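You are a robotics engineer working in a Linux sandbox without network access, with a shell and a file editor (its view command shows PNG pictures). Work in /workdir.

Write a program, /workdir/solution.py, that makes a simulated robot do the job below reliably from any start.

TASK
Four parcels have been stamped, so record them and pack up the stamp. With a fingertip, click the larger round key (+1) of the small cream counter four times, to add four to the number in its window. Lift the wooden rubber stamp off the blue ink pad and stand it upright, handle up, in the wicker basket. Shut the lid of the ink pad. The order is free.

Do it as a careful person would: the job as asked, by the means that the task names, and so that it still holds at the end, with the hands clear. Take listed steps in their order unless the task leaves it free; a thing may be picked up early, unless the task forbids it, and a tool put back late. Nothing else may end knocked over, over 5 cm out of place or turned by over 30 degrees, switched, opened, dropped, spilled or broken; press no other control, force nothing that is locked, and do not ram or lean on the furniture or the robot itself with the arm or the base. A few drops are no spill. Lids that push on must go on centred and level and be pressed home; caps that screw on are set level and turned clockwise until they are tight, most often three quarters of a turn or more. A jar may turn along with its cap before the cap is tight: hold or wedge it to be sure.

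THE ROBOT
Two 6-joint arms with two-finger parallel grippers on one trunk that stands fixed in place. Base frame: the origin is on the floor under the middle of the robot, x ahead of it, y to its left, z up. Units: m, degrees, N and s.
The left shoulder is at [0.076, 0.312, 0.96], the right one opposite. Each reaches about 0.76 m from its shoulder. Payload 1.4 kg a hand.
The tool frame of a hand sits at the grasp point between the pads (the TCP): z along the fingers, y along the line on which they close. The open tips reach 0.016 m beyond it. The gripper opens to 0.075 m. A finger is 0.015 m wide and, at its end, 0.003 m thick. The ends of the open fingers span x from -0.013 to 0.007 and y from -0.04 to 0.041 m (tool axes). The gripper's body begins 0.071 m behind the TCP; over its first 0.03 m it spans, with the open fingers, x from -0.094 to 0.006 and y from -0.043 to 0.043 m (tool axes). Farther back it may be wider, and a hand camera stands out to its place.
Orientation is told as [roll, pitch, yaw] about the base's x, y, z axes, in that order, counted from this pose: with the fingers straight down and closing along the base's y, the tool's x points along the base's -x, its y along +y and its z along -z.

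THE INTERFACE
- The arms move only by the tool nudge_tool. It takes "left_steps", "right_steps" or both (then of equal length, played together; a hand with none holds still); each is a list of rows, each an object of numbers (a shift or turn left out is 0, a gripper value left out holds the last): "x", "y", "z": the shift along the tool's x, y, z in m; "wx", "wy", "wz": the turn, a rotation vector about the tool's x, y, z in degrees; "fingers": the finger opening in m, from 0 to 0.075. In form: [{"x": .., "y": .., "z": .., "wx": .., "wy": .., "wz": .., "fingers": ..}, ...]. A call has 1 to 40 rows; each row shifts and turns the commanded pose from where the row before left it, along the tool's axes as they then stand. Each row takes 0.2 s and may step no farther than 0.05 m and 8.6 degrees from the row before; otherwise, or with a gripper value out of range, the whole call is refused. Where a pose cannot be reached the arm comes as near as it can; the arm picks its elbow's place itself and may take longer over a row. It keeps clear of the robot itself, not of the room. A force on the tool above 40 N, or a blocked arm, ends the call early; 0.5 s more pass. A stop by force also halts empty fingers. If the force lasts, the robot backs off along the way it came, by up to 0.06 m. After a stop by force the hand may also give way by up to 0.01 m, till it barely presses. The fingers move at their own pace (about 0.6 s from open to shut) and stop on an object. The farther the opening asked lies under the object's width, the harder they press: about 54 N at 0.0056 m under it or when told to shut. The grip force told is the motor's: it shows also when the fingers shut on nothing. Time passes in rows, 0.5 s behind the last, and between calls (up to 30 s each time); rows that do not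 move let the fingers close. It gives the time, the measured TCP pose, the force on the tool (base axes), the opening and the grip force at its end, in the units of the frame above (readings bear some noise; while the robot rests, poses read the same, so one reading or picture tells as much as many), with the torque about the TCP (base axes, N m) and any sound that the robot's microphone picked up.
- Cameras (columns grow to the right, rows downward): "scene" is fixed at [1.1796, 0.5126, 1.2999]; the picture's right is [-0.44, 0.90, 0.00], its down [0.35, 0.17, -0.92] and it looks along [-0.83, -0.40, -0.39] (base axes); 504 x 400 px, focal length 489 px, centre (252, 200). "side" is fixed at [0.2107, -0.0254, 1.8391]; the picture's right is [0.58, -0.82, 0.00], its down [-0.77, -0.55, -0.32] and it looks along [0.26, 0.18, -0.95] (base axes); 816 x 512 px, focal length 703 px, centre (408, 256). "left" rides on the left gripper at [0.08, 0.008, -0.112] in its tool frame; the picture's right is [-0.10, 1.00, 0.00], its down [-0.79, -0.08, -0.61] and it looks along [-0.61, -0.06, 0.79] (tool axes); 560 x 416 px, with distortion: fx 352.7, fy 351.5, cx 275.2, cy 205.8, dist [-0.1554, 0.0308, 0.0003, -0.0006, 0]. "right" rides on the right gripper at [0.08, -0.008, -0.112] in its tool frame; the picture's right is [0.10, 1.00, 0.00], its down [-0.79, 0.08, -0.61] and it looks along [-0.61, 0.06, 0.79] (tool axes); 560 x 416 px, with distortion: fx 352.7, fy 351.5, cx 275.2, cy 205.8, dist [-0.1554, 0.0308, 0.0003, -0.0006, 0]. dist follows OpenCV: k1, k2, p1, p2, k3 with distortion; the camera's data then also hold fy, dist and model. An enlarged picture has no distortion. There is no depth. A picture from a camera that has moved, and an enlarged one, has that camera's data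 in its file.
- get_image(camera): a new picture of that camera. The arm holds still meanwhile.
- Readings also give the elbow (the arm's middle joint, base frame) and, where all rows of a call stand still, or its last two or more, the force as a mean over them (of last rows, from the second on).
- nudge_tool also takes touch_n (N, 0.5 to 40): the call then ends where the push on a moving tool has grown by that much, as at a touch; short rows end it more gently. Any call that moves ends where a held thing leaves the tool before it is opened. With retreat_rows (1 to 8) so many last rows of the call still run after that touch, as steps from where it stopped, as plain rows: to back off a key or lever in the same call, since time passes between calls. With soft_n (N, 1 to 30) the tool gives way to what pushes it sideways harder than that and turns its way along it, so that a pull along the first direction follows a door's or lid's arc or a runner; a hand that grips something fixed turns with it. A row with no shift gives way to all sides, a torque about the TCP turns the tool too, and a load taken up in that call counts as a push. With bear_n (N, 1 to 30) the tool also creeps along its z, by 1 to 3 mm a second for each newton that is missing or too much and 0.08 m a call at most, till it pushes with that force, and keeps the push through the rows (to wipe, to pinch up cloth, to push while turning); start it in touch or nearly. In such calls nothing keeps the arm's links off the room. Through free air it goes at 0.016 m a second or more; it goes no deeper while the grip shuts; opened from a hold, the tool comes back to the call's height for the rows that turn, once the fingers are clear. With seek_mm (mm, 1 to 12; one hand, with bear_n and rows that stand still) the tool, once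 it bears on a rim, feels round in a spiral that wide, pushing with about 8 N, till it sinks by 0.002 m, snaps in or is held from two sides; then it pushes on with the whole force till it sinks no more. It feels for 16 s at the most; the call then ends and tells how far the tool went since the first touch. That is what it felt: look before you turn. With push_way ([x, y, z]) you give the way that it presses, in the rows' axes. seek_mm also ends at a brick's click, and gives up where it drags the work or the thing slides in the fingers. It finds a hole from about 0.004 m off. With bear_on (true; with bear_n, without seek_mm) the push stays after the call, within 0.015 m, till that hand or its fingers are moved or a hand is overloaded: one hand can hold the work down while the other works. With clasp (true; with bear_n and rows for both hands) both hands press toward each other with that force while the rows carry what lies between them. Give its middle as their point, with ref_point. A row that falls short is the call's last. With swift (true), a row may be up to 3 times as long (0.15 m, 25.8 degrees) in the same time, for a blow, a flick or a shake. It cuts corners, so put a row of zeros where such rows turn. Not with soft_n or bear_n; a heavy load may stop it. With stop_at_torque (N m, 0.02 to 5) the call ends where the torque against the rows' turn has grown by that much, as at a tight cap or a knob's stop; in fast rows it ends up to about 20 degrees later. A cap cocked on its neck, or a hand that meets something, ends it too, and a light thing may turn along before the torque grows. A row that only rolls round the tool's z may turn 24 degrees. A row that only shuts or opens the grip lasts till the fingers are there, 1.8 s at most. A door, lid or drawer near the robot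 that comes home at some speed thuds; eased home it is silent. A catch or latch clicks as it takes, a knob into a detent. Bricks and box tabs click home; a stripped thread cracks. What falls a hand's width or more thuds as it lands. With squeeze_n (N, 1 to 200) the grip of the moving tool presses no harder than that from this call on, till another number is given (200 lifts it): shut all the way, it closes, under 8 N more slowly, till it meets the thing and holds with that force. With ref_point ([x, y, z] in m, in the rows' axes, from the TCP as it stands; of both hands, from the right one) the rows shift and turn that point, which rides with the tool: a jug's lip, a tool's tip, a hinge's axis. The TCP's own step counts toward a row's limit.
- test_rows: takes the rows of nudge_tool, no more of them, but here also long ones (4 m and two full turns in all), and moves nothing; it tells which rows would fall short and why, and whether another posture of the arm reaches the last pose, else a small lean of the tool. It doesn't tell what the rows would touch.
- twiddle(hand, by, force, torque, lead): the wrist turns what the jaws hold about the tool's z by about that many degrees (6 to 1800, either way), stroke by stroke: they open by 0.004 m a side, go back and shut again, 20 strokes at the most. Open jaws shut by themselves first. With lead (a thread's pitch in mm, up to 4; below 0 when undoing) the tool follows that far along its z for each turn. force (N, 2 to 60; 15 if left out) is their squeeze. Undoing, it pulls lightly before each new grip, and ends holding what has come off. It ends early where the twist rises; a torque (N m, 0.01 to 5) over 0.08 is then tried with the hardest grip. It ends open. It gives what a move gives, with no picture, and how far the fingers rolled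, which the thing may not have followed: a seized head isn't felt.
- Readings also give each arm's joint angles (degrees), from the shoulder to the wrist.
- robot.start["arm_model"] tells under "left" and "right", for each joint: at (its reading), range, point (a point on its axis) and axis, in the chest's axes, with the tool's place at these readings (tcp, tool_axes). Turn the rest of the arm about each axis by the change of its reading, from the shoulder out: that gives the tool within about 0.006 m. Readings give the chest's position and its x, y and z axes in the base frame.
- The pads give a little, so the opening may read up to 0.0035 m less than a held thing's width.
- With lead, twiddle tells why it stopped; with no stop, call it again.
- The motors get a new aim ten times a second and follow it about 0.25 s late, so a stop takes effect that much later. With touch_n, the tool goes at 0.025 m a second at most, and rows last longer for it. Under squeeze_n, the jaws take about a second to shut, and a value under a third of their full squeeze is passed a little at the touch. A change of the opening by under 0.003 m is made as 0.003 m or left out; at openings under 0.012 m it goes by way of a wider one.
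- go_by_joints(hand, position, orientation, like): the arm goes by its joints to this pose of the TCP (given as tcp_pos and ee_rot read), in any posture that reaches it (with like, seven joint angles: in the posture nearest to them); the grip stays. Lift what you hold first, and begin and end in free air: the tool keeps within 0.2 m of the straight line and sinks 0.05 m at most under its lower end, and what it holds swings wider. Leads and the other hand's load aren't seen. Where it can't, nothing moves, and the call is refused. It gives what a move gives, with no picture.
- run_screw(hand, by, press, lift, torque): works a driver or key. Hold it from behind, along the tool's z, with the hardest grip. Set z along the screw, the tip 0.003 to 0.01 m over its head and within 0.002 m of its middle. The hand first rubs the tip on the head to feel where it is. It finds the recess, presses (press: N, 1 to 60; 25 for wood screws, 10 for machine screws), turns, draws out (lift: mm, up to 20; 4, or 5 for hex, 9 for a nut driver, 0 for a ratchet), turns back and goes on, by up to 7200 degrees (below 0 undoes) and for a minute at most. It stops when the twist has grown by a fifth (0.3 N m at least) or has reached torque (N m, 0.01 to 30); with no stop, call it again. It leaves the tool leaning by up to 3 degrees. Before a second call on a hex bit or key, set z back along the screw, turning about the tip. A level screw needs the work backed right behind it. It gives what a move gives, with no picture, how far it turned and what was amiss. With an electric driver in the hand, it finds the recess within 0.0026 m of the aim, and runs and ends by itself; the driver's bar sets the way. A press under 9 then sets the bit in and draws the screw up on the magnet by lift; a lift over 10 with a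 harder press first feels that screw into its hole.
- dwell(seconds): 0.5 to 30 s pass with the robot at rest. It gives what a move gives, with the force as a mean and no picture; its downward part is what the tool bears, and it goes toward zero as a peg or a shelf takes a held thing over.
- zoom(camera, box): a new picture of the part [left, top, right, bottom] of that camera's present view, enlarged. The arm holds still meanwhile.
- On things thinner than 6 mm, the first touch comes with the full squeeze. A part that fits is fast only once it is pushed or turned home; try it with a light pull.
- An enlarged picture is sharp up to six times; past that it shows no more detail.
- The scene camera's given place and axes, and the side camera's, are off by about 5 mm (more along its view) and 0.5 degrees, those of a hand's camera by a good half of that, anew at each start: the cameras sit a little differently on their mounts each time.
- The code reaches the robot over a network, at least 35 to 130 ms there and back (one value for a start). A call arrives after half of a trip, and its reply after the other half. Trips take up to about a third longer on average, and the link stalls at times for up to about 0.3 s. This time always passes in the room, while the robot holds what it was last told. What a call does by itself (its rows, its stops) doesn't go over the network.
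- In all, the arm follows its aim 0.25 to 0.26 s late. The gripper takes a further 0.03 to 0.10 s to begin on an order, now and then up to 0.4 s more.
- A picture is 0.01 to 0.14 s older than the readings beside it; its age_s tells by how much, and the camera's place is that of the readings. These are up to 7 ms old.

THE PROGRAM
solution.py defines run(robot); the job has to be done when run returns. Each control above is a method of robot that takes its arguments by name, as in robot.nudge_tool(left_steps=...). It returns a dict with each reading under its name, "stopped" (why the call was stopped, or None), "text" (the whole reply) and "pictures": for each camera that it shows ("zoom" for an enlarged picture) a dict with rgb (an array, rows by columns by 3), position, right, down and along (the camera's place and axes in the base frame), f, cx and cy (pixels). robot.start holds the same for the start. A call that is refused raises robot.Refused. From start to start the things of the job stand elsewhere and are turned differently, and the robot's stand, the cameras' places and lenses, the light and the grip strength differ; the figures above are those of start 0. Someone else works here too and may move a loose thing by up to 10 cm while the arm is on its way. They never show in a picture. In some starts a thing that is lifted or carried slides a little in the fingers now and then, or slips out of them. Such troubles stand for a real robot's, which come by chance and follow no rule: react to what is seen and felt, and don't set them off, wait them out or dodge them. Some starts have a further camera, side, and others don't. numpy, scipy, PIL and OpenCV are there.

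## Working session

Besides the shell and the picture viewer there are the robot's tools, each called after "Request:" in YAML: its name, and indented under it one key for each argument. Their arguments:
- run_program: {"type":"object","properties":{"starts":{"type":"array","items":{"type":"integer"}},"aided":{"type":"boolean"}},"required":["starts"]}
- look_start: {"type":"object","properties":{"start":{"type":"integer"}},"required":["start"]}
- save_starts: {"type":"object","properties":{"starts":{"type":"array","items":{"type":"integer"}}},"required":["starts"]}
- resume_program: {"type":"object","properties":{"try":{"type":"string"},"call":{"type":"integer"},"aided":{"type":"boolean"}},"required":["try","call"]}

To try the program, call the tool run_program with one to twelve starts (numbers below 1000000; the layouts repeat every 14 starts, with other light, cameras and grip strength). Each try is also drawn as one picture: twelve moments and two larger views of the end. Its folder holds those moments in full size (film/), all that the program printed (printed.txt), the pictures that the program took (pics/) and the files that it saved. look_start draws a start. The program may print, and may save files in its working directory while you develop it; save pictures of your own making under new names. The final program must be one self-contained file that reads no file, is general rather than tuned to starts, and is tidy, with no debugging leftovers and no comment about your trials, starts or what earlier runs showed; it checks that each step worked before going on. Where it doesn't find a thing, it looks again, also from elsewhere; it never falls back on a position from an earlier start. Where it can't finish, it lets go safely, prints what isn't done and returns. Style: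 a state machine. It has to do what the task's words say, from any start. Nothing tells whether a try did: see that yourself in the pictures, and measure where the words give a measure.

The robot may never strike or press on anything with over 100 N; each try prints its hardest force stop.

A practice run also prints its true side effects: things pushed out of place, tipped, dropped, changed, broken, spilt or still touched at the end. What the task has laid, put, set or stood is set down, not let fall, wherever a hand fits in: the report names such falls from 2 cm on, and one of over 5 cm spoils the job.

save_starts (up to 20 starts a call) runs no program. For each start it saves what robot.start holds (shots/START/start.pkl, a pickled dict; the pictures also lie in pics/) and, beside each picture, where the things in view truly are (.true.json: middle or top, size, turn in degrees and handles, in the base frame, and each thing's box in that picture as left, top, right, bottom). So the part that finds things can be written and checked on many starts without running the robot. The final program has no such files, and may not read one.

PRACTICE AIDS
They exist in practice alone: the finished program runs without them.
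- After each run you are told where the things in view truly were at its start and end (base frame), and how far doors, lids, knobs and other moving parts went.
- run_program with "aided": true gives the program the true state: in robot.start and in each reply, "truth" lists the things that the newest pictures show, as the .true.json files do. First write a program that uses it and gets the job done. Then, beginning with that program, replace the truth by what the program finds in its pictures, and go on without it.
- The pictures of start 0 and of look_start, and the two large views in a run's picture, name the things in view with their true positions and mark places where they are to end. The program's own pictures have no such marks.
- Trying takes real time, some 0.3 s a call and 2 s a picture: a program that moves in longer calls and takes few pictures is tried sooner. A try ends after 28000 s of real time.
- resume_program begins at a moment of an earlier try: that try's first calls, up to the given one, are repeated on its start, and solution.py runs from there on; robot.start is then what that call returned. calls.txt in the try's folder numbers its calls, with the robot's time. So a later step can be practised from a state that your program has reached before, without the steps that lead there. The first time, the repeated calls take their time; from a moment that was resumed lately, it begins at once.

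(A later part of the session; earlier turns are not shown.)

```bash
cd /workdir && cat src/c_room.py src/d_view.py
```

```text
# ---------------------------------------------------------------- the things' shapes
# Each thing's frame has its origin in the middle of its underside.
# A shape is a list of convex parts, each an array of corner points.

COUNTER_HALF = np.array([0.040, 0.028, 0.010])       # x points from the keys to the window
KEY, KEY_RADIUS = np.array([-0.018, 0.008, 0.021]), 0.0104
ZERO_KEY, ZERO_KEY_RADIUS = np.array([-0.024, -0.0157, 0.021]), 0.0056
WINDOW = np.array([0.024, 0.0, 0.019])
PAD_HALF = np.array([0.035, 0.055, 0.006])           # x points to the hinge
HINGE = np.array([0.036, 0.0, 0.009])
LID_LENGTH, LID_THICK, LID_OPEN = 0.071, 0.0098, 105.0
BLOCK_HALF = np.array([0.016, 0.031, 0.010])         # the stamp's foot
KNOB, KNOB_RADIUS = np.array([0.0, 0.0, 0.061]), 0.016  # the widest part of its handle
BASKET_HEIGHT, BASKET_FLOOR = 0.100, 0.008
BASKET_FOOT, BASKET_RIM = np.array([0.093, 0.063]), np.array([0.110, 0.080])
BASKET_CORNER, BASKET_WALL = 0.035, 0.014

TIP = np.array([0.002, 0.0, 0.016])                  # where the shut fingers touch things
GRIP = np.array([-0.005, 0.0, -0.005])               # where the fingers hold the knob
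WRIST = np.array([0.0, 0.0, -0.075])                 # the point about which the readings' error turns the tool


def ring(radius, height, middle=(0.0, 0.0), count=24):
    angles = np.arange(count) * 2 * np.pi / count
    return np.column_stack([middle[0] + radius * np.cos(angles), middle[1] + radius * np.sin(angles),
                            np.full(count, height)])


def revolved(*profile, middle=(0.0, 0.0)):
    return np.vstack([ring(radius, height, middle) for radius, height in profile])


def rounded_box(middle, half, radius):
    ways = unit(grid((0, 1), (0, 1), (0, 1))[1:])
    corners = grid((-1, 1), (-1, 1), (-1, 1))
    return (middle + corners[:, None] * (np.asarray(half) - radius + radius * ways)).reshape(-1, 3)


def oblong(half, radius, height):
    return np.vstack([ring(radius, height, corner * (half - radius)) for corner in grid((-1, 1), (-1, 1))])


def placed(pose, parts):
    return [pose.out(part) for part in parts]


def lid_frame(angle):
    """The lid's frame on the pad: x from the hinge to the free edge, z out through its inside."""
    return Pose(HINGE, turn("y", angle - 180))


COUNTER_SHAPE = [rounded_box([0, 0, 0.009], COUNTER_HALF, 0.0068)] + [
    revolved((radius, 0.019), (radius, key[2]), middle=key) for key, radius in ((KEY, KEY_RADIUS), (ZERO_KEY, ZERO_KEY_RADIUS))]
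TRAY_SHAPE = [rounded_box([0, 0, 0.0047], [0.0335, 0.0548, 0.0047], 0.0025),
              rounded_box([0.038, 0, 0.007], [0.007, 0.052, 0.005], 0.002)]
LID_SHAPE = [rounded_box([0.0358, 0, -0.005], [0.0349, 0.0545, 0.0048], 0.0028)]
STAMP_SHAPE = [rounded_box([0, 0, 0.0105], [0.016, 0.0313, 0.0083], 0.004),
               revolved((0.0075, 0.018), (0.0081, 0.046)),
               revolved((0.0083, 0.040), (0.0162, 0.0587), (0.0152, 0.0706), (0.0062, 0.0788))]
STAMP_COVER = [rounded_box(UP * BLOCK_HALF, BLOCK_HALF + 0.004, 0.001), revolved((0.012, 0.02), (0.02, 0.055), (0.02, 0.082))]
BASKET_SHAPE = [np.vstack([oblong(BASKET_FOOT, 0.023, 0.002), oblong(BASKET_RIM - 0.0015, 0.034, 0.093),
                           oblong(BASKET_RIM - 0.0065, 0.029, 0.098)])]


def pad_shape(lid):
    return TRAY_SHAPE + placed(lid_frame(lid), LID_SHAPE)


def finger_shapes(gap, sections=2):
    """The two fingers from their tips back, through so many cross-sections."""
    cuts = [grid((-0.0069, 0.0045), (0, 0.0025), [0.016]), grid((-0.0295, 0.0052), (0, 0.0073), [-0.014]),
            grid((-0.07, 0.007), (0, 0.034), [-0.06])]
    return [(np.vstack(cuts[:sections]) + [0, gap / 2, 0]) * [1, side, 1] for side in (-1, 1)]


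def hand_shape(gap):
    return finger_shapes(gap, 3) + [grid((-0.09, 0.007), (-0.06, 0.06), (-0.058, -0.085))]


def box_distance(points, middle, half):
    beyond = np.abs(points - middle) - half
    return np.linalg.norm(np.maximum(beyond, 0), axis=-1) + np.minimum(beyond.max(axis=-1), 0)


def basket_distance(points):
    """Distance to the basket's wall from points in its frame."""
    share = np.clip(points[..., 2:] / BASKET_HEIGHT, 0, 1)
    half = BASKET_FOOT + share * (BASKET_RIM - BASKET_FOOT) - BASKET_CORNER
    aside = box_distance(points[..., :2], 0, half) - BASKET_CORNER + BASKET_WALL / 2
    return np.hypot(aside, np.maximum(points[..., 2] - BASKET_HEIGHT + BASKET_WALL / 2, 0)) - BASKET_WALL / 2


def hand_balls(gap):
    """Balls (x, y, z, radius in the tool frame) that cover the fingers, the gripper and its camera."""
    finger = [(-0.002, 0.002, 0.011, 0.005), (-0.004, 0.003, -0.003, 0.008), (-0.008, 0.006, -0.022, 0.012),
              (-0.012, 0.010, -0.043, 0.017), (-0.012, 0.014, -0.062, 0.019), (-0.05, 0.010, -0.058, 0.018)]
    balls = [(x, side * (gap / 2 + y), z, r) for x, y, z, r in finger for side in (-1, 1)]
    balls += [(x, y, -0.088, 0.024) for x in (-0.016, -0.072) for y in (-0.024, 0.024)]
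    return np.array(balls + [(-0.044, 0, -0.14, 0.036), (0.025, 0, -0.121, 0.01), (0.05, 0, -0.121, 0.01),
                             (0.087, 0, -0.121, 0.022)])


STAMP_BALLS = grid((-0.009, 0.009), (-0.024, 0, 0.024), [0.008], [0.008])


@dataclass
class Room:
    """Where the things are believed to stand."""
    counter: Pose = None
    pad: Pose = None
    lid: float = LID_OPEN
    stamp: Pose = None
    basket: Pose = None

    def distance(self, points, but=()):
        """Distance from the points to the nearest thing, leaving out those named."""
        shapes = {
            "counter": lambda: box_distance(self.counter.into(points), UP * COUNTER_HALF, COUNTER_HALF),
            "pad": lambda: box_distance(self.pad.into(points), UP * PAD_HALF, PAD_HALF),
            "lid": lambda: box_distance((self.pad @ lid_frame(self.lid)).into(points),
                                        [LID_LENGTH / 2, 0, -LID_THICK / 2], [LID_LENGTH / 2, PAD_HALF[1], LID_THICK / 2]),
            "stamp": lambda: np.minimum(box_distance(self.stamp.into(points), UP * BLOCK_HALF, BLOCK_HALF),
                                        box_distance(self.stamp.into(points), UP * 0.04, UP * 0.023) - KNOB_RADIUS),
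            "basket": lambda: basket_distance(self.basket.into(points)),
        }
        nearest = np.full(points.shape[:-1], np.inf) if "table" in but else points[..., 2] - TABLE
        for name, shape in shapes.items():
            if name not in but and getattr(self, "pad" if name == "lid" else name) is not None:
                nearest = np.minimum(nearest, shape())
        return nearest

    def clearance(self, poses, balls, but=()):
        """For each pose, how far the balls that ride with it stay from the things."""
        points = np.array([pose.out(balls[:, :3]) for pose in poses])
        return (self.distance(points, but) - balls[:, 3]).min(axis=1)


# ---------------------------------------------------------------- pictures

@dataclass
class View:
    """A picture with its camera, the arm that carries the camera, if any, and the shapes that hide part of it."""
    rgb: np.ndarray
    camera: Pose
    focal: np.ndarray
    centre: np.ndarray
    bend: np.ndarray
    arm: Arm = None
    hiders: list = ()

    @staticmethod
    def of(picture):
        return View(picture["rgb"].astype(np.float32), camera_of(picture),
                    np.array([picture["f"], picture.get("fy", picture["f"])]),
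                    np.array([picture["cx"], picture["cy"]]) - 0.5, np.array(picture.get("dist", np.zeros(5)), float))

    @property
    def size(self):
        return np.array(self.rgb.shape[1::-1])

    def riding(self, arm, hold=None):
        """This view as it is taken by the arm where it stands, with its hand and what that holds in the way."""
        hiders = hand_shape(arm.gap) + ([] if hold is None else placed(hold, STAMP_COVER))
        return replace(self, camera=arm.pose @ arm.mount, arm=arm, hiders=placed(arm.pose, hiders))

    def project(self, points):
        local = self.camera.into(points)
        flat = local[..., :2] / np.maximum(local[..., 2:], 0.01)
        square = np.minimum((flat ** 2).sum(axis=-1, keepdims=True), 2.0)
        return self.centre + self.focal * flat * (1 + self.bend[0] * square + self.bend[1] * square ** 2)

    def scale(self, point):
        """Pixels per metre at the point's distance."""
        return self.focal[0] / max(self.camera.into(point)[2], 0.05)

    def shows(self, pixels, margin=0.0):
        return ((pixels >= margin) & (pixels <= self.size - 1 - margin)).all(axis=-1)


def sample(image, pixels):
    """The image's values at a two-dimensional array of pixels."""
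    return cv2.remap(image, pixels.astype(np.float32), None, cv2.INTER_LINEAR, borderMode=cv2.BORDER_REPLICATE)


def blur(image, sigma):
    return cv2.GaussianBlur(image, (0, 0), max(sigma, 0.3))


def ramp(values, low, high):
    return np.clip((values - low) / (high - low), 0, 1)


def darkness(view):
    return -np.log(view.rgb.max(axis=2) + 40)


def paleness(view):
    """High on the cream counter, middling on wood and low on the counter's keys."""
    return np.log(blur(view.rgb[..., 2], 0.6) + 20)


def blueness(view, low=-0.25, high=0.45):
    red, green, blue = cv2.split(blur(view.rgb, 0.7) + 8)
    return ramp(np.log(blue / np.maximum(red, green)), low, high)


def wicker(view, scale):
    """High where tan ridges and dark gaps alternate, at so many pixels per metre."""
    light = blur(np.log(view.rgb[..., 1] + 20), 0.0004 * scale)
    disc = cv2.getStructuringElement(cv2.MORPH_ELLIPSE, (2 * int(0.004 * scale) + 3,) * 2)
    sigma = max(1.2, 0.003 * scale)
    rough = np.minimum(*(blur(cv2.morphologyEx(light, hat, disc), sigma) for hat in (cv2.MORPH_BLACKHAT, cv2.MORPH_TOPHAT)))
    red, green, blue = cv2.split(np.log(blur(view.rgb, sigma) + 10))
    tan = ramp(red - blue, 0.15, 0.35) * ramp((red - green) / np.maximum(red - blue, 0.05), 0.7, 0.55)
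    return ramp(rough, 0.03, 0.12) * tan


def colours(view):
    """Brightness and two colour ratios, for edges whose two sides may be of any kind."""
    red, green, blue = cv2.split(np.log(blur(view.rgb, 0.7) + 25))
    return np.dstack([1.5 * green, 2 * (red - blue), 3 * (red - green)])


# ---------------------------------------------------------------- fitting outlines

def hull(view, part):
    """The indices of the part's corners that form its outline, and their pixels."""
    pixels = view.project(part).astype(np.float32)
    order = cv2.convexHull(pixels, returnPoints=False)[:, 0]
    return order, pixels[order]


def within(outline, pixels, margin=0.0):
    """Which pixels lie inside the convex outline grown by the margin."""
    along = unit(np.roll(outline, -1, axis=0) - outline)
    return ((((pixels[:, None] - outline) * along[:, ::-1]) @ [1, -1]) < margin).all(axis=1)


def mask_of(view, parts, grow=0):
    mask = np.zeros(view.rgb.shape[:2], np.uint8)
    for part in parts:
        cv2.fillConvexPoly(mask, np.clip(hull(view, part)[1] * 8, -1e5, 1e5).astype(np.int32), 1, shift=3)
    return cv2.dilate(mask, np.ones((2 * grow + 1,) * 2, np.uint8)) > 0


def outline_points(view, parts, merged, spacing):
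    """Points along the visible outline: weights on the stacked corners, outward normals and part numbers."""
    hulls = [hull(view, part) for part in parts]
    corners = np.vstack(parts)
    firsts = np.cumsum([0] + [len(part) for part in parts])
    weights, normals, numbers = [], [], []
    for number, (order, outline) in enumerate(hulls):
        sides = np.roll(outline, -1, axis=0) - outline
        ends = np.cumsum(np.append(0, np.linalg.norm(sides, axis=1)))
        at = np.interp(np.arange(0.5, ends[-1], max(spacing, ends[-1] / 400)), ends, np.arange(len(ends)))
        side = np.minimum(at.astype(int), len(order) - 1)
        mix = np.zeros((len(at), len(corners)))
        mix[np.arange(len(at)), firsts[number] + order[side]] = 1 - (at - side)
        mix[np.arange(len(at)), firsts[number] + np.roll(order, -1)[side]] += at - side
        pixels = view.project(mix @ corners)
        seen = view.shows(pixels, 3)
        for other, (_, cover) in enumerate(hulls):
            if merged and other != number:
                seen &= ~within(cover, pixels, 1.0)
        for hider in view.hiders:
            seen &= ~within(hull(view, hider)[1], pixels, 5.0)
        weights.append(mix[seen])
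        normals.append((unit(sides[side])[:, ::-1] * [1, -1])[seen])
        numbers.append(np.full(seen.sum(), number))
    return np.vstack(weights), np.vstack(normals), np.concatenate(numbers)


@dataclass
class Edges:
    """Matches outlines to a map of a picture that is higher inside them than outside."""
    view: View
    image: np.ndarray
    strong: float                # the step that counts as a full edge
    senses: tuple = None         # per part, for parts painted inside each other
    grain: float = 1.0           # how wide the map's edges are, in pixels

    def steps(self, pixels, across):
        """How strong the edge is at pixels[point, place]."""
        return (sample(self.image, pixels - across[:, None]) - sample(self.image, pixels + across[:, None])) / self.strong

    def outline(self, shape, x, spread, spacing):
        """Pixels along the outline of shape(x), a grain's step across it at each, and how the parameters move them."""
        parts = shape(x)
        weights, normals, numbers = outline_points(self.view, parts, self.senses is None, spacing)
        normals = self.grain * normals * (1 if self.senses is None else np.array(self.senses)[numbers, None])
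        pixels = self.view.project(weights @ np.vstack(parts))
        moves = [self.view.project(weights @ np.vstack(shape(x + way))) - pixels for way in np.diag(spread) / 100]
        return pixels, normals, 100 * np.stack(moves, axis=1)

    def search(self, shape, spread):
        """The parameters, out of many drawn from the spread, that lay the outline best on edges."""
        pixels, normals, moves = self.outline(shape, 0 * spread, spread, 6.0)
        if len(pixels) < 8:
            return 0 * spread
        random = np.random.default_rng(0)
        best, wander = np.zeros((40, len(spread))), np.linalg.norm(moves, axis=(1, 2)).mean() / self.grain
        for share in (1.0, 0.4, 0.2, 0.1, 0.05):
            tries = np.vstack([best, np.repeat(best, 40, axis=0) + share * random.normal(size=(1600, len(spread)))])
            steps = self.steps(pixels[:, None] + tries @ moves, max(1.5, share * wander / 6) * normals)
            best = tries[np.argsort(0.004 * (tries ** 2).sum(axis=1) - np.clip(steps, -0.3, 1).mean(axis=0))[:40]]
        return best[0] * spread

    def fit(self, shape, spread):
        """Fit the parameters of shape(parameters), which are expected within about the spread from zero.

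        Gives the parameters and the share of the outline that then lies on edges.
        """
        spread = np.asarray(spread, float)
        x = self.search(shape, spread)
        for reach in (7, 5, 4, 3):
            pixels, normals, moves = self.outline(shape, x, spread, 4.0)
            if len(pixels) < 12:
                return x, 0.0
            places = np.arange(-reach, reach + 0.1, 0.5)
            steps = self.steps(pixels[:, None] + places[:, None] * normals[:, None], 1.5 * normals)
            steps = ndimage.gaussian_filter1d(steps, 1.5, axis=1, mode="nearest")
            best = (np.tanh(steps / 3) * (1 - 0.5 * (places / reach) ** 2)).argmax(axis=1)
            peaks = steps[np.arange(len(best)), best]
            near = (np.maximum(steps - 0.6 * peaks[:, None], 0) + 1e-9) * (np.abs(places - places[best, None]) <= 2.5)
            gaps, strengths = near @ places / near.sum(axis=1), np.clip(peaks, 0, 1)
            slopes = (moves * normals[:, None]).sum(axis=2) / self.grain ** 2
            change = np.zeros(len(x))
            for tolerance in np.maximum(reach * np.array([0.7, 0.4, 0.25, 0.2]), 0.8):
                trust = 0.2 * strengths ** 2 / (1 + ((gaps - slopes @ change) / tolerance) ** 2) ** 2 / tolerance ** 2
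                change = np.linalg.solve(slopes.T @ (slopes * trust[:, None]) + np.eye(len(x)),
                                         slopes.T @ (trust * gaps) - x / spread)
            x = x + change * spread
        return x, np.mean(strengths * (np.abs(gaps - slopes @ change) < 1.6))


class SmoothEdges(Edges):
    """Matches the outline of a smooth thing before any background."""

    def steps(self, pixels, across):
        outside, inside, deeper = (sample(self.image, pixels - k * across[:, None]) for k in (-1, 1, 2.5))
        return (np.linalg.norm(inside - outside, axis=2) - np.linalg.norm(inside - deeper, axis=2)) / self.strong
```

```bash
cd /workdir && cat src/e_find.py
```

```text
# ---------------------------------------------------------------- finding the things

REACHABLE = np.array([[0.25, -0.75], [0.80, 0.50]])  # the corners of the part of the table that is searched


def probes(*groups):
    """Rows of x, y, z and the value that a thing's map is expected to have there."""
    return np.vstack([np.column_stack([points, np.full(len(points), value)]) for points, value in groups])


def frame_points(half, heights, count):
    """Points round an upright rectangle."""
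    points = grid(np.linspace(-half[0], half[0], count), np.linspace(-half[1], half[1], count), heights)
    return points[np.isclose(np.abs(points[:, :2]), half).any(axis=1)]


def scan(view, image, marks, step):
    """Poses on the table at which the image correlates best with a thing's probes."""
    rim = int(np.linalg.norm(marks[:, :2], axis=1).max() / step) + 1
    xs, ys = (np.arange(low - rim * step, high + rim * step, step) for low, high in REACHABLE.T)
    free = (~mask_of(view, view.hiders, 3)).astype(np.float32)
    levels = {}
    for height in set(marks[:, 2]):
        pixels = view.project(np.dstack([*np.meshgrid(xs, ys, indexing="ij"), np.full((len(xs), len(ys)), TABLE + height)]))
        seen = sample(free, pixels) * view.shows(pixels)
        levels[height] = np.stack([seen, seen * sample(image, pixels), seen * sample(image, pixels) ** 2])
    yaws = np.arange(0, 360, 15)
    rows, columns = len(xs) - 2 * rim, len(ys) - 2 * rim
    scores = np.zeros((len(yaws), rows, columns), np.float32)
    for score, yaw in zip(scores, yaws):
        cells = np.round(marks[:, :3] @ turn("z", yaw)[:2].T / step).astype(int) + rim
        sums = {value: np.zeros((3, rows, columns), np.float32) for value in set(marks[:, 3])}
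        for (i, j), (height, value) in zip(cells, marks[:, 2:]):
            sums[value] += levels[height][:, i:i + rows, j:j + columns]
        (count, total, squares), (due, product, _) = sum(sums.values()), sum(v * s for v, s in sums.items())
        count = count + 1e-3
        variance = np.maximum(squares - total ** 2 / count, 0) + 0.03 * len(marks)
        score[:] = (product - due * total / count) / np.sqrt(variance * marks[:, 3].var() * len(marks))
    peaks = np.argwhere((scores == ndimage.maximum_filter(scores, (3, 7, 7), mode="wrap")) & (scores > 0.25))
    peaks = sorted(peaks, key=lambda peak: -scores[tuple(peak)])[:4]
    return [Pose.flat(xs[i + rim], ys[j + rim], yaws[k]) for k, i, j in peaks]


@dataclass
class Sighting:
    """A thing as fitted to one picture, and the motion that takes it to where the camera's pose made it seem."""
    pose: Pose
    support: float
    error: Pose
    lid: float


class Finder:
    """Finds one thing that rests on a level surface in one picture."""
    step = 0.01                # of the scan
    middle = 0.02 * UP
    enough = 0.55              # the share of its outline that has to lie on edges
    lid_spread = ()

    def __init__(self, view, room):
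        self.view, self.room = view, room

    def fit(self, guess, shift=0.012, twist=5.0, lid=None):
        """Fit the thing's place and turn together with the camera's height and lean."""
        arm, middle = self.view.arm, guess.out(self.middle)
        pivot, lean = (arm.pose.out(WRIST), 3.0) if arm else (self.view.camera.p, 0.4)

        def sighting(x, support=0.0):
            error = varied(ORIGIN, [0, 0, *x[3:6], 0], pivot)
            eye, aim = error.into([self.view.camera.p, middle + [x[0], x[1], 0]])
            move = eye + (aim - eye) * (middle - eye)[2] / (aim - eye)[2] - middle
            return Sighting(varied(guess, [*move, 0, 0, x[2]], middle), support, error,
                            (self.room.lid if lid is None else lid) + sum(x[6:]))

        def shape(x):
            seen = sighting(x)
            return placed(seen.error @ seen.pose, self.shape(seen.lid))

        return sighting(*self.edges.fit(shape, [shift, shift, twist, 0.003, lean, lean, *self.lid_spread]))

    def anywhere(self):
        return [self.fit(pose, 1.5 * self.step, 9.0) for pose in scan(self.view, self.marks(), self.probes(), self.step)]

    def find(self, guess=None):
        """The thing near the guess or, failing that, anywhere in the picture; None if it does not show."""
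        found = [] if guess is None else [self.fit(guess)]
        if not found or found[0].support < self.enough + 0.2:
            found += self.anywhere()
        return max((seen for seen in found if seen.support > self.enough), key=lambda seen: seen.support, default=None)


class CounterFinder(Finder):
    step = 0.004

    def __init__(self, view, room):
        super().__init__(view, room)
        self.edges = Edges(view, paleness(view), 0.25, senses=(1, -1, -1))

    def shape(self, lid):
        return COUNTER_SHAPE

    def marks(self):
        red, green, blue = cv2.split(np.log(blur(self.view.rgb, 0.6) + 20))
        wood = (red - blue > 0.25) & (red - green > 0.05) & (red > np.median(red))
        level = np.median(blue[wood]) if wood.any() else np.median(blue)
        return ramp(blue - level, -0.05, 0.3) * ramp(red - blue, -0.15, -0.05)

    def probes(self):
        return probes(
            (np.vstack([ring(0.006, 0.02, KEY, 8), ring(0.002, 0.02, ZERO_KEY, 3)]), 0.0),
            (grid([WINDOW[0]], np.linspace(-0.01, 0.01, 5), [0.02]), 0.0),
            (np.vstack([grid((-0.001, 0.004, 0.009), np.linspace(-0.02, 0.02, 5), [0.02]), ring(0.015, 0.02, KEY, 8),
                        grid((0.018, 0.026, 0.034), (-0.022, 0.022), [0.02])]), 1.0),
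            (frame_points(COUNTER_HALF[:2] + 0.009, [0.02], 6), 0.0))


class PadFinder(Finder):
    step = 0.008
    lid_spread = (4.0,)

    def __init__(self, view, room):
        super().__init__(view, room)
        self.edges = Edges(view, blueness(view), 0.5)

    def shape(self, lid):
        return pad_shape(lid)

    def marks(self):
        return blueness(self.view, 0.05, 0.35)

    def probes(self):
        lid, across = lid_frame(self.room.lid), np.linspace(-0.047, 0.047, 5)
        return probes(
            (grid((-0.027, 0, 0.027), (-0.047, -0.035, 0.035, 0.047), [0.008]), 1.0),
            (lid.out(grid((0.02, 0.04, 0.062), across, [-0.005])), 1.0),
            (frame_points(PAD_HALF[:2] + 0.012, [0.008], 5), 0.0),
            (lid.out(np.vstack([grid((0.04, 0.062), (-0.067, 0.067), [-0.005]), grid([0.085], across, [-0.005])])), 0.0))


class BasketFinder(Finder):
    step, middle = 0.012, 0.07 * UP

    def __init__(self, view, room):
        super().__init__(view, room)
        scale = view.scale(room.basket.p + 0.06 * UP if room.basket else np.append(REACHABLE.mean(axis=0), TABLE))
        self.edges = Edges(view, wicker(view, scale), 0.5, grain=max(1.3, 0.0025 * scale))

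    def shape(self, lid):
        return BASKET_SHAPE

    def marks(self):
        return self.edges.image

    def probes(self):
        return probes(
            (np.vstack([frame_points(BASKET_FOOT - 0.014, [0.01], 5), frame_points(BASKET_RIM - 0.018, [0.09], 6)]), 1.0),
            (np.vstack([frame_points(BASKET_FOOT + 0.02, [0.01], 5), frame_points(BASKET_RIM + 0.016, [0.09], 6)]), 0.0))


class StampFinder(Finder):
    middle = 0.04 * UP
    enough = 0.6

    def __init__(self, view, room):
        super().__init__(view, room)
        self.edges = SmoothEdges(view, colours(view), 0.15)

    def shape(self, lid):
        return STAMP_SHAPE

    def anywhere(self):
        return [self.fit(self.room.pad @ Pose.flat(0, y, 0, 2 * PAD_HALF[2]), 0.01, 15.0) for y in (0, -0.025, 0.025)]

    def in_hand(self, hold):
        """How the stamp sits in the tool frame, fitted from how it sat before."""
        def moved(x):
            return varied(hold, [x[0], 0, *x[1:]], hold.out(KNOB))

        x, support = self.edges.fit(lambda x: placed(self.view.arm.pose @ moved(x), STAMP_SHAPE), [0.003, 0.003, 3, 6, 4])
        return moved(x) if support > self.enough else None


FINDERS = {"counter": CounterFinder, "pad": PadFinder, "basket": BasketFinder, "stamp": StampFinder}


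def align_camera(view):
    """Find from the open fingertips where the hand's camera truly sits on its mount."""
    arm = view.arm
    stumps = np.array([(x, y, z) for x, z in ((0.001, -0.012), (-0.06, -0.05)) for y in (-0.07, 0.07)])
    edges = Edges(replace(view, camera=arm.given_mount, hiders=[stumps]), darkness(view), 0.35)
    shift, support = edges.fit(lambda x: [part - arm.given_mount.R @ x for part in finger_shapes(OPEN)], [0.002, 0.002, 0.005])
    if support > max(arm.mount_support, 0.5):
        arm.mount, arm.mount_support = arm.given_mount.shifted(arm.given_mount.R @ shift), support


def window_picture(view, counter):
    """The counter's window seen from straight above, at four pixels per millimetre."""
    down, right = np.mgrid[-32:32, -72:72] + 0.5
    return sample(view.rgb.mean(axis=2), view.project(counter.out(WINDOW - np.dstack([down, right, 0 * down]) / 4000)))
```

```bash
cd /workdir && cat dev/x3.py; cat dev/env.py dev/data.py dev/sheet.py dev/brief.sh
```

```text
import pickle
LOG=[]
import builtins
_out=open('notes.txt','w')
def print(*a): builtins.print(*a,file=_out,flush=True)
def things(r):
    out={}
    for o in r['truth']: out[o['name']+('' if 'centre' in o else ' top')]=o
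    return out
class X:
    def __init__(s,robot):
        s.robot=robot; s.arms={h:Arm(robot,h) for h in('left','right')}; s.room=Room(); s.T={}; s.note(robot.start,'start'); LOG.append(('start',robot.start))
    def note(s,r,tag):
        T=things(r)
        for n in('row key of the counter','ink pad','rubber stamp','work basket','lid of the ink pad'):
            if n in T:
                o=T[n]; old=s.T.get(n)
                if old and (np.linalg.norm(np.subtract(o['centre'],old['centre']))>.004 or abs(o.get('tilt',0)-old.get('tilt',0))>3): print('  CHANGE',tag,n,old['centre'],'->',o['centre'],o.get('yaw'),o.get('tilt'),o.get('now',''))
                s.T[n]=o
        for n in('row counter',):
            if n in T: s.T[n]=T[n]
        T=s.T; o=T['ink pad']; s.room.pad=Pose.flat(*o['centre'][:2],o['yaw']+90)
        o=T['rubber stamp']; s.room.stamp=Pose.flat(*o['centre'][:2],o['yaw']+90,o['foot_top_z'][0])
        o=T['work basket']; s.room.basket=Pose.flat(*o['centre'][:2],o['yaw'])
        k=np.array(T['row key of the counter']['centre']); s.room.counter=Pose.flat(k[0]+.018,k[1]-.008,0); s.key=k+[0,0,.001]
        s.room.lid=T['lid of the ink pad']['now']
    def snap(s,cam,tag,box=None):
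        r=s.robot.get_image(camera=cam) if box is None else s.robot.zoom(camera=cam,box=[int(b) for b in box])
        s.note(r,tag); r['T']=dict(s.T); LOG.append((tag,r)); return r
    def zoom(s,arm,P,half,tag):
        c=arm.pose.into(P)-[.08,.008 if arm.side=='left' else -.008,-.112]; sg=-1 if arm.side=='left' else 1
        z=c@[-.61,.06*sg,.79]; u=275+352*(c@[.1*sg,1,0])/z; v=206+352*(c@[-.79,.08*sg,-.61])/z
        hv=half*416/560; u=np.clip(u,half,560-half); v=np.clip(v,hv,416-hv)
        return s.snap(arm.side,tag,[u-half,v-hv,u+half,v+hv])
    def lean(s,arm,p,tilt,yaw,elbow=30):
        c=[Pose(np.array(p),leaning(t,yaw)) for t in np.arange(tilt,70,2.5)]
        return c[np.argmax(arm.reaches(c,elbow))]
    def rep(s,arm,pose,tag): print(tag,'err',((arm.pose.p-pose.p)*1000).round(1),'gap',arm.gap)
def run(robot):
    try: go(X(robot))
    finally: pickle.dump(LOG,open('log.pkl','wb'))
def go(s):
    L,R=s.arms['left'],s.arms['right']; room=s.room
    R.go(Pose(np.array([.33,-.3,1.02]),leaning(5,0))); s.snap('right','surveyR')
    L.go(Pose(np.array([.34,.24,1.0]),leaning(3,-10))); s.snap('left','surveyL')
    s.snap('scene','scene0'); s.snap('side','side0')
    for i in range(2):
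        v=s.lean(L,s.key+[0,0,.09],15,L.heading(s.key),40); L.settle(v,.004); s.snap('left','keyopen')
        if np.linalg.norm(v.p[:2]-s.key[:2])<.005: break
    L.set_fingers(0.0,squeeze_n=20); s.zoom(L,s.key+[.018,0,0],100,'keyview')
    h=Pose(s.key+[0,0,.03],v.R); L.settle(h); s.rep(L,h,'hover'); s.zoom(L,s.key,70,'keyhover')
    L.go(v); L.go(Pose(np.array([.3,.33,1.02]),leaning(5,0)))
    R.go(Pose(np.array([.33,-.15,1.02]),leaning(10,20))); s.snap('right','surveyR2')
    for i in range(3):
        k=room.stamp.out(KNOB); best=None; b=room.basket.p
        for tilt in range(15,55,5):
            if not R.reaches([Pose(b+[-.015,0,.07],leaning(tilt,R.heading(b)))],32)[0]: continue
            c=[holding(leaning(tilt,R.heading(k)+d),GRIP,k) for d in (0,-7,7,-15,15,-22,-30,-40)]
            ok=R.reaches(c,35)&(room.clearance(c,hand_balls(.06),('stamp',))>.008)
            if ok.any(): best=c[np.argmax(ok)]; break
        yaw=np.degrees(np.arctan2(best.R[1,2],best.R[0,2])); print('tilt',tilt,'yaw',yaw,'heading',R.heading(k))
        R.go(s.lean(R,best.p-best.R[:,2]*.06+[-.02,0,.05],tilt,yaw),fingers=.075); s.snap('right','stampfar')
        if np.linalg.norm(room.stamp.out(KNOB)-k)>.004: continue
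        pre=best.shifted(-best.R[:,2]*.05); R.settle(pre); s.rep(R,pre,'pre'); s.snap('right','stampnear'); s.zoom(R,k-[0,0,.025],130,'stampnearz')
        if np.linalg.norm(room.stamp.out(KNOB)-k)<.004: break
    R.settle(best,step=.012); s.rep(R,best,'at'); s.snap('right','stampat')
    R.set_fingers(0.0,squeeze_n=30); s.snap('right','gripped'); s.rep(R,best,'grip')
    try:
        R.go(s.lean(R,best.p+[-.012,-.006,.04],tilt,yaw),step=.015); s.snap('right','lifted')
        R.go(s.lean(R,[best.p[0]-.04,best.p[1]-.02,.975],tilt,yaw),step=.02); s.snap('right','high')
        for i in range(3):
            b=room.basket.p.copy(); hy=R.heading(b); 
            c=[holding(leaning(tilt,hy+d),GRIP,b+turn('z',hy)@[dx,dy,0]+KNOB+UP*BASKET_FLOOR) for d in(0,-15,15,-30,30) for dx in(0,-.01,-.02,-.03) for dy in (0,-.01,.01)]
            rel=best.inverse()@Pose.flat(*k[:2],0,.792)
            sc=np.minimum(room.clearance(c,hand_balls(.055),('stamp',)),room.clearance([p@rel for p in c],STAMP_BALLS,('stamp','table')))-(~R.reaches(c,30))
            pl=c[np.argmax(sc)]; py=np.degrees(np.arctan2(pl.R[1,2],pl.R[0,2])); print('place',pl.p,py,'clear',sc.max())
            R.go(s.lean(R,[pl.p[0],pl.p[1],.975],tilt,py),step=.02); s.snap('right','over'); s.snap('scene','over_scene'); s.snap('side','over_side')
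            if np.linalg.norm(room.basket.p-b)<.005: break
        R.settle(pl.shifted(UP*.015),.003); s.snap('right','low')
        R.follow(R.ahead([pl.shifted(-UP*.004)]),step=.004); s.rep(R,pl,'set'); s.snap('right','set')
    except Trouble as e:
        print('TROUBLE',e); 
        for c in('right','scene','side'): s.snap(c,'trouble_'+c)
        R.robot.dwell(seconds=1); s.snap('side','trouble_later'); s.snap('right','trouble_later')
        return
    R.set_fingers(.055); s.snap('right','released')
    R.follow([pl.shifted(-pl.R[:,2]*.035+UP*.005),s.lean(R,[pl.p[0]-.02,pl.p[1],.96],tilt,py)],step=.02); s.snap('right','placed')
    print('stamp',s.T['rubber stamp']['centre'],s.T['rubber stamp']['tilt'])
    def lidpose(a,tilt,yaw,y,back=0):
        f=lid_frame(room.pad,a); Rm=leaning(tilt,yaw)
        edge=holding(Rm,np.array([.004,0,-.002]),f.out([LID_LENGTH,y,-LID_THICK-back]))
        tip=holding(Rm,np.array([.002,0,.016]),f.out([LID_LENGTH-.018,y,-LID_THICK-back]))
        return edge if a>90-tilt else tip
    best=None
    for tilt in range(15,65,5):
        for arm in(R,L):
            for y in (0,-.02,.02,-.035,.035):
                for d in (0,-15,15):
                    yaw=arm.heading(room.pad.out([.05,y,0]))+d
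                    path=[lidpose(room.lid,tilt,yaw,y,.014).shifted(UP*.035),lidpose(room.lid,tilt,yaw,y,.014)]+[lidpose(a,tilt,yaw,y) for a in range(100,-1,-10)]
                    if best is None and room.clearance(path,hand_balls(0),('pad','lid')).min()>.012 and arm.reaches(path,30).all(): best=(arm,tilt,yaw,y,path)
    arm,tilt,yaw,y,path=best; print('lid',arm.side,tilt,yaw,y)
    if arm is L: R.go(Pose(np.array([.3,-.3,1.02]),leaning(5,0)))
    arm.go(s.lean(arm,room.pad.p+[-.03,y,.19],tilt,yaw),fingers=0.0); s.snap(arm.side,'lidview')
    arm.go(path[0]); s.snap(arm.side,'lidabove'); arm.settle(path[1],.003); s.snap(arm.side,'lidbehind')
    A=arm.ahead(path[2:])
    arm.follow(A[:5],step=.008); s.snap(arm.side,'lidhalf'); s.snap('scene','lidhalf_scene')
    arm.follow(A[5:],step=.006); s.snap(arm.side,'lidend'); s.rep(arm,path[-1],'lidend')
    arm.go(arm.aim.shifted(-UP*.008),step=.003); s.snap(arm.side,'lidpressed'); s.rep(arm,path[-1],'lidpressed'); print('lid now',room.lid)
    arm.go(s.lean(arm,path[-1].p+[0.01,0,.09],tilt,yaw)); s.snap(arm.side,'lidshut'); s.snap('scene','lidshut_scene')
import sys,glob,time; sys.path.insert(0,'dev')
for f in sorted(glob.glob('src/*.py')): exec(compile(open(f).read(),f,'exec'))
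from data import *; from sheet import sheet,lab
import json
np.set_printoptions(precision=2,suppress=True,linewidth=170)
def draw(im,view,parts,col=(0,255,0),merged=True,sc=1):
    w,n,_=outline_points(view,parts,merged,3)
    if len(w)==0: return
    for p in view.project(w@np.vstack(parts)): cv2.circle(im,tuple(int(v) for v in ((p+.5)*sc-.5)*16),10,col,-1,cv2.LINE_AA,4)
def truth(r):
    T=r['T']; o=T['ink pad']; pad=Pose.flat(*o['centre'][:2],o['yaw']+90)
    o=T['rubber stamp']; st=Pose.flat(*o['centre'][:2],o['yaw']+90,o['centre'][2]-.039)
    o=T['work basket']; b=Pose.flat(*o['centre'][:2],o['yaw'])
    k=T['row key of the counter']['centre']; c=Pose.flat(k[0]+.018,k[1]-.008,0)
    return Room(c,pad,T['lid of the ink pad']['now'],st,b)
SHOTS=sorted(glob.glob('shots/*'),key=lambda d:int(d.split('/')[1]))
def shot(d):
    s=pickle.load(open(d+'/start.pkl','rb')); T={}
    for f in glob.glob(d+'/pics/*.true.json'):
        for o in json.load(open(f))['things']:
            if 'centre' in o: T[o['name']]=o
    s['T']=T; return s
exec(open('dev/bundle.py').read())
M={h:Pose(*v) for h,v in pickle.load(open('tmp/mount.pkl','rb')).items()}
SH=pickle.load(open('tmp/shift.pkl','rb'))
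class FakeArm:
    def __init__(s,d,r,h,gap):
        s.side=h; s.given_mount=M[h]; s.mount=M[h].shifted(M[h].R@SH[name(d)+h]); s.pose=s.reading=camera_of(pic(r))@M[h].inverse(); s.gap=gap; s.mount_support=0; s.doubt=2.5
    def correct(s,p): s.pose=p
def hview(d,r,h,gap=.075): return View.of(pic(r)).riding(FakeArm(d,r,h,gap))
def u8(v): return v.rgb.astype(np.uint8)
import glob,pickle,functools,numpy as np
RUNS=sorted(glob.glob('runs/006_*')+glob.glob('runs/007_*'),key=lambda d:int(d.split('start')[1]))
def load(d): return pickle.load(open(d+'/log.pkl','rb'))
def pic(r): return next(iter(r['pictures'].values()))
def name(d): return d.split('start')[1]
import sys,pickle,numpy as np,cv2
def sheet(ims,cols,out,h=None):
    H=max(i.shape[0] for i in ims); W=max(i.shape[1] for i in ims)
    ims=[np.pad(i,((0,H-i.shape[0]),(0,W-i.shape[1]),(0,0))) for i in ims]
    while len(ims)%cols: ims.append(np.zeros_like(ims[0]))
    cv2.imwrite(out,np.vstack([np.hstack(ims[i:i+cols]) for i in range(0,len(ims),cols)]))
def lab(rgb,t,sc=1):
    im=np.ascontiguousarray(rgb[:,:,::-1]).copy()
    if sc!=1: im=cv2.resize(im,None,fx=sc,fy=sc,interpolation=cv2.INTER_AREA if sc<1 else cv2.INTER_CUBIC)
    cv2.putText(im,t,(4,16),0,0.55,(0,255,0),2); return im
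if __name__=='__main__':
    L=pickle.load(open(sys.argv[1]+'/log.pkl','rb')); cols=int(sys.argv[2]); sc=float(sys.argv[3]); tags=sys.argv[4:]
    ims=[]
    for t,r in L:
        if 'pictures' in r and r['pictures'] and any(t==g or (g.endswith('*') and t.startswith(g[:-1])) for g in tags):
            for c,p in r['pictures'].items(): ims.append(lab(p['rgb'],t+' '+c,sc))
    print(len(ims)); sheet(ims,cols,'tmp/s.png')
#!/bin/bash
for d in "$@"; do echo "== $d"; cut -c1-170 $d/notes.txt; done
```

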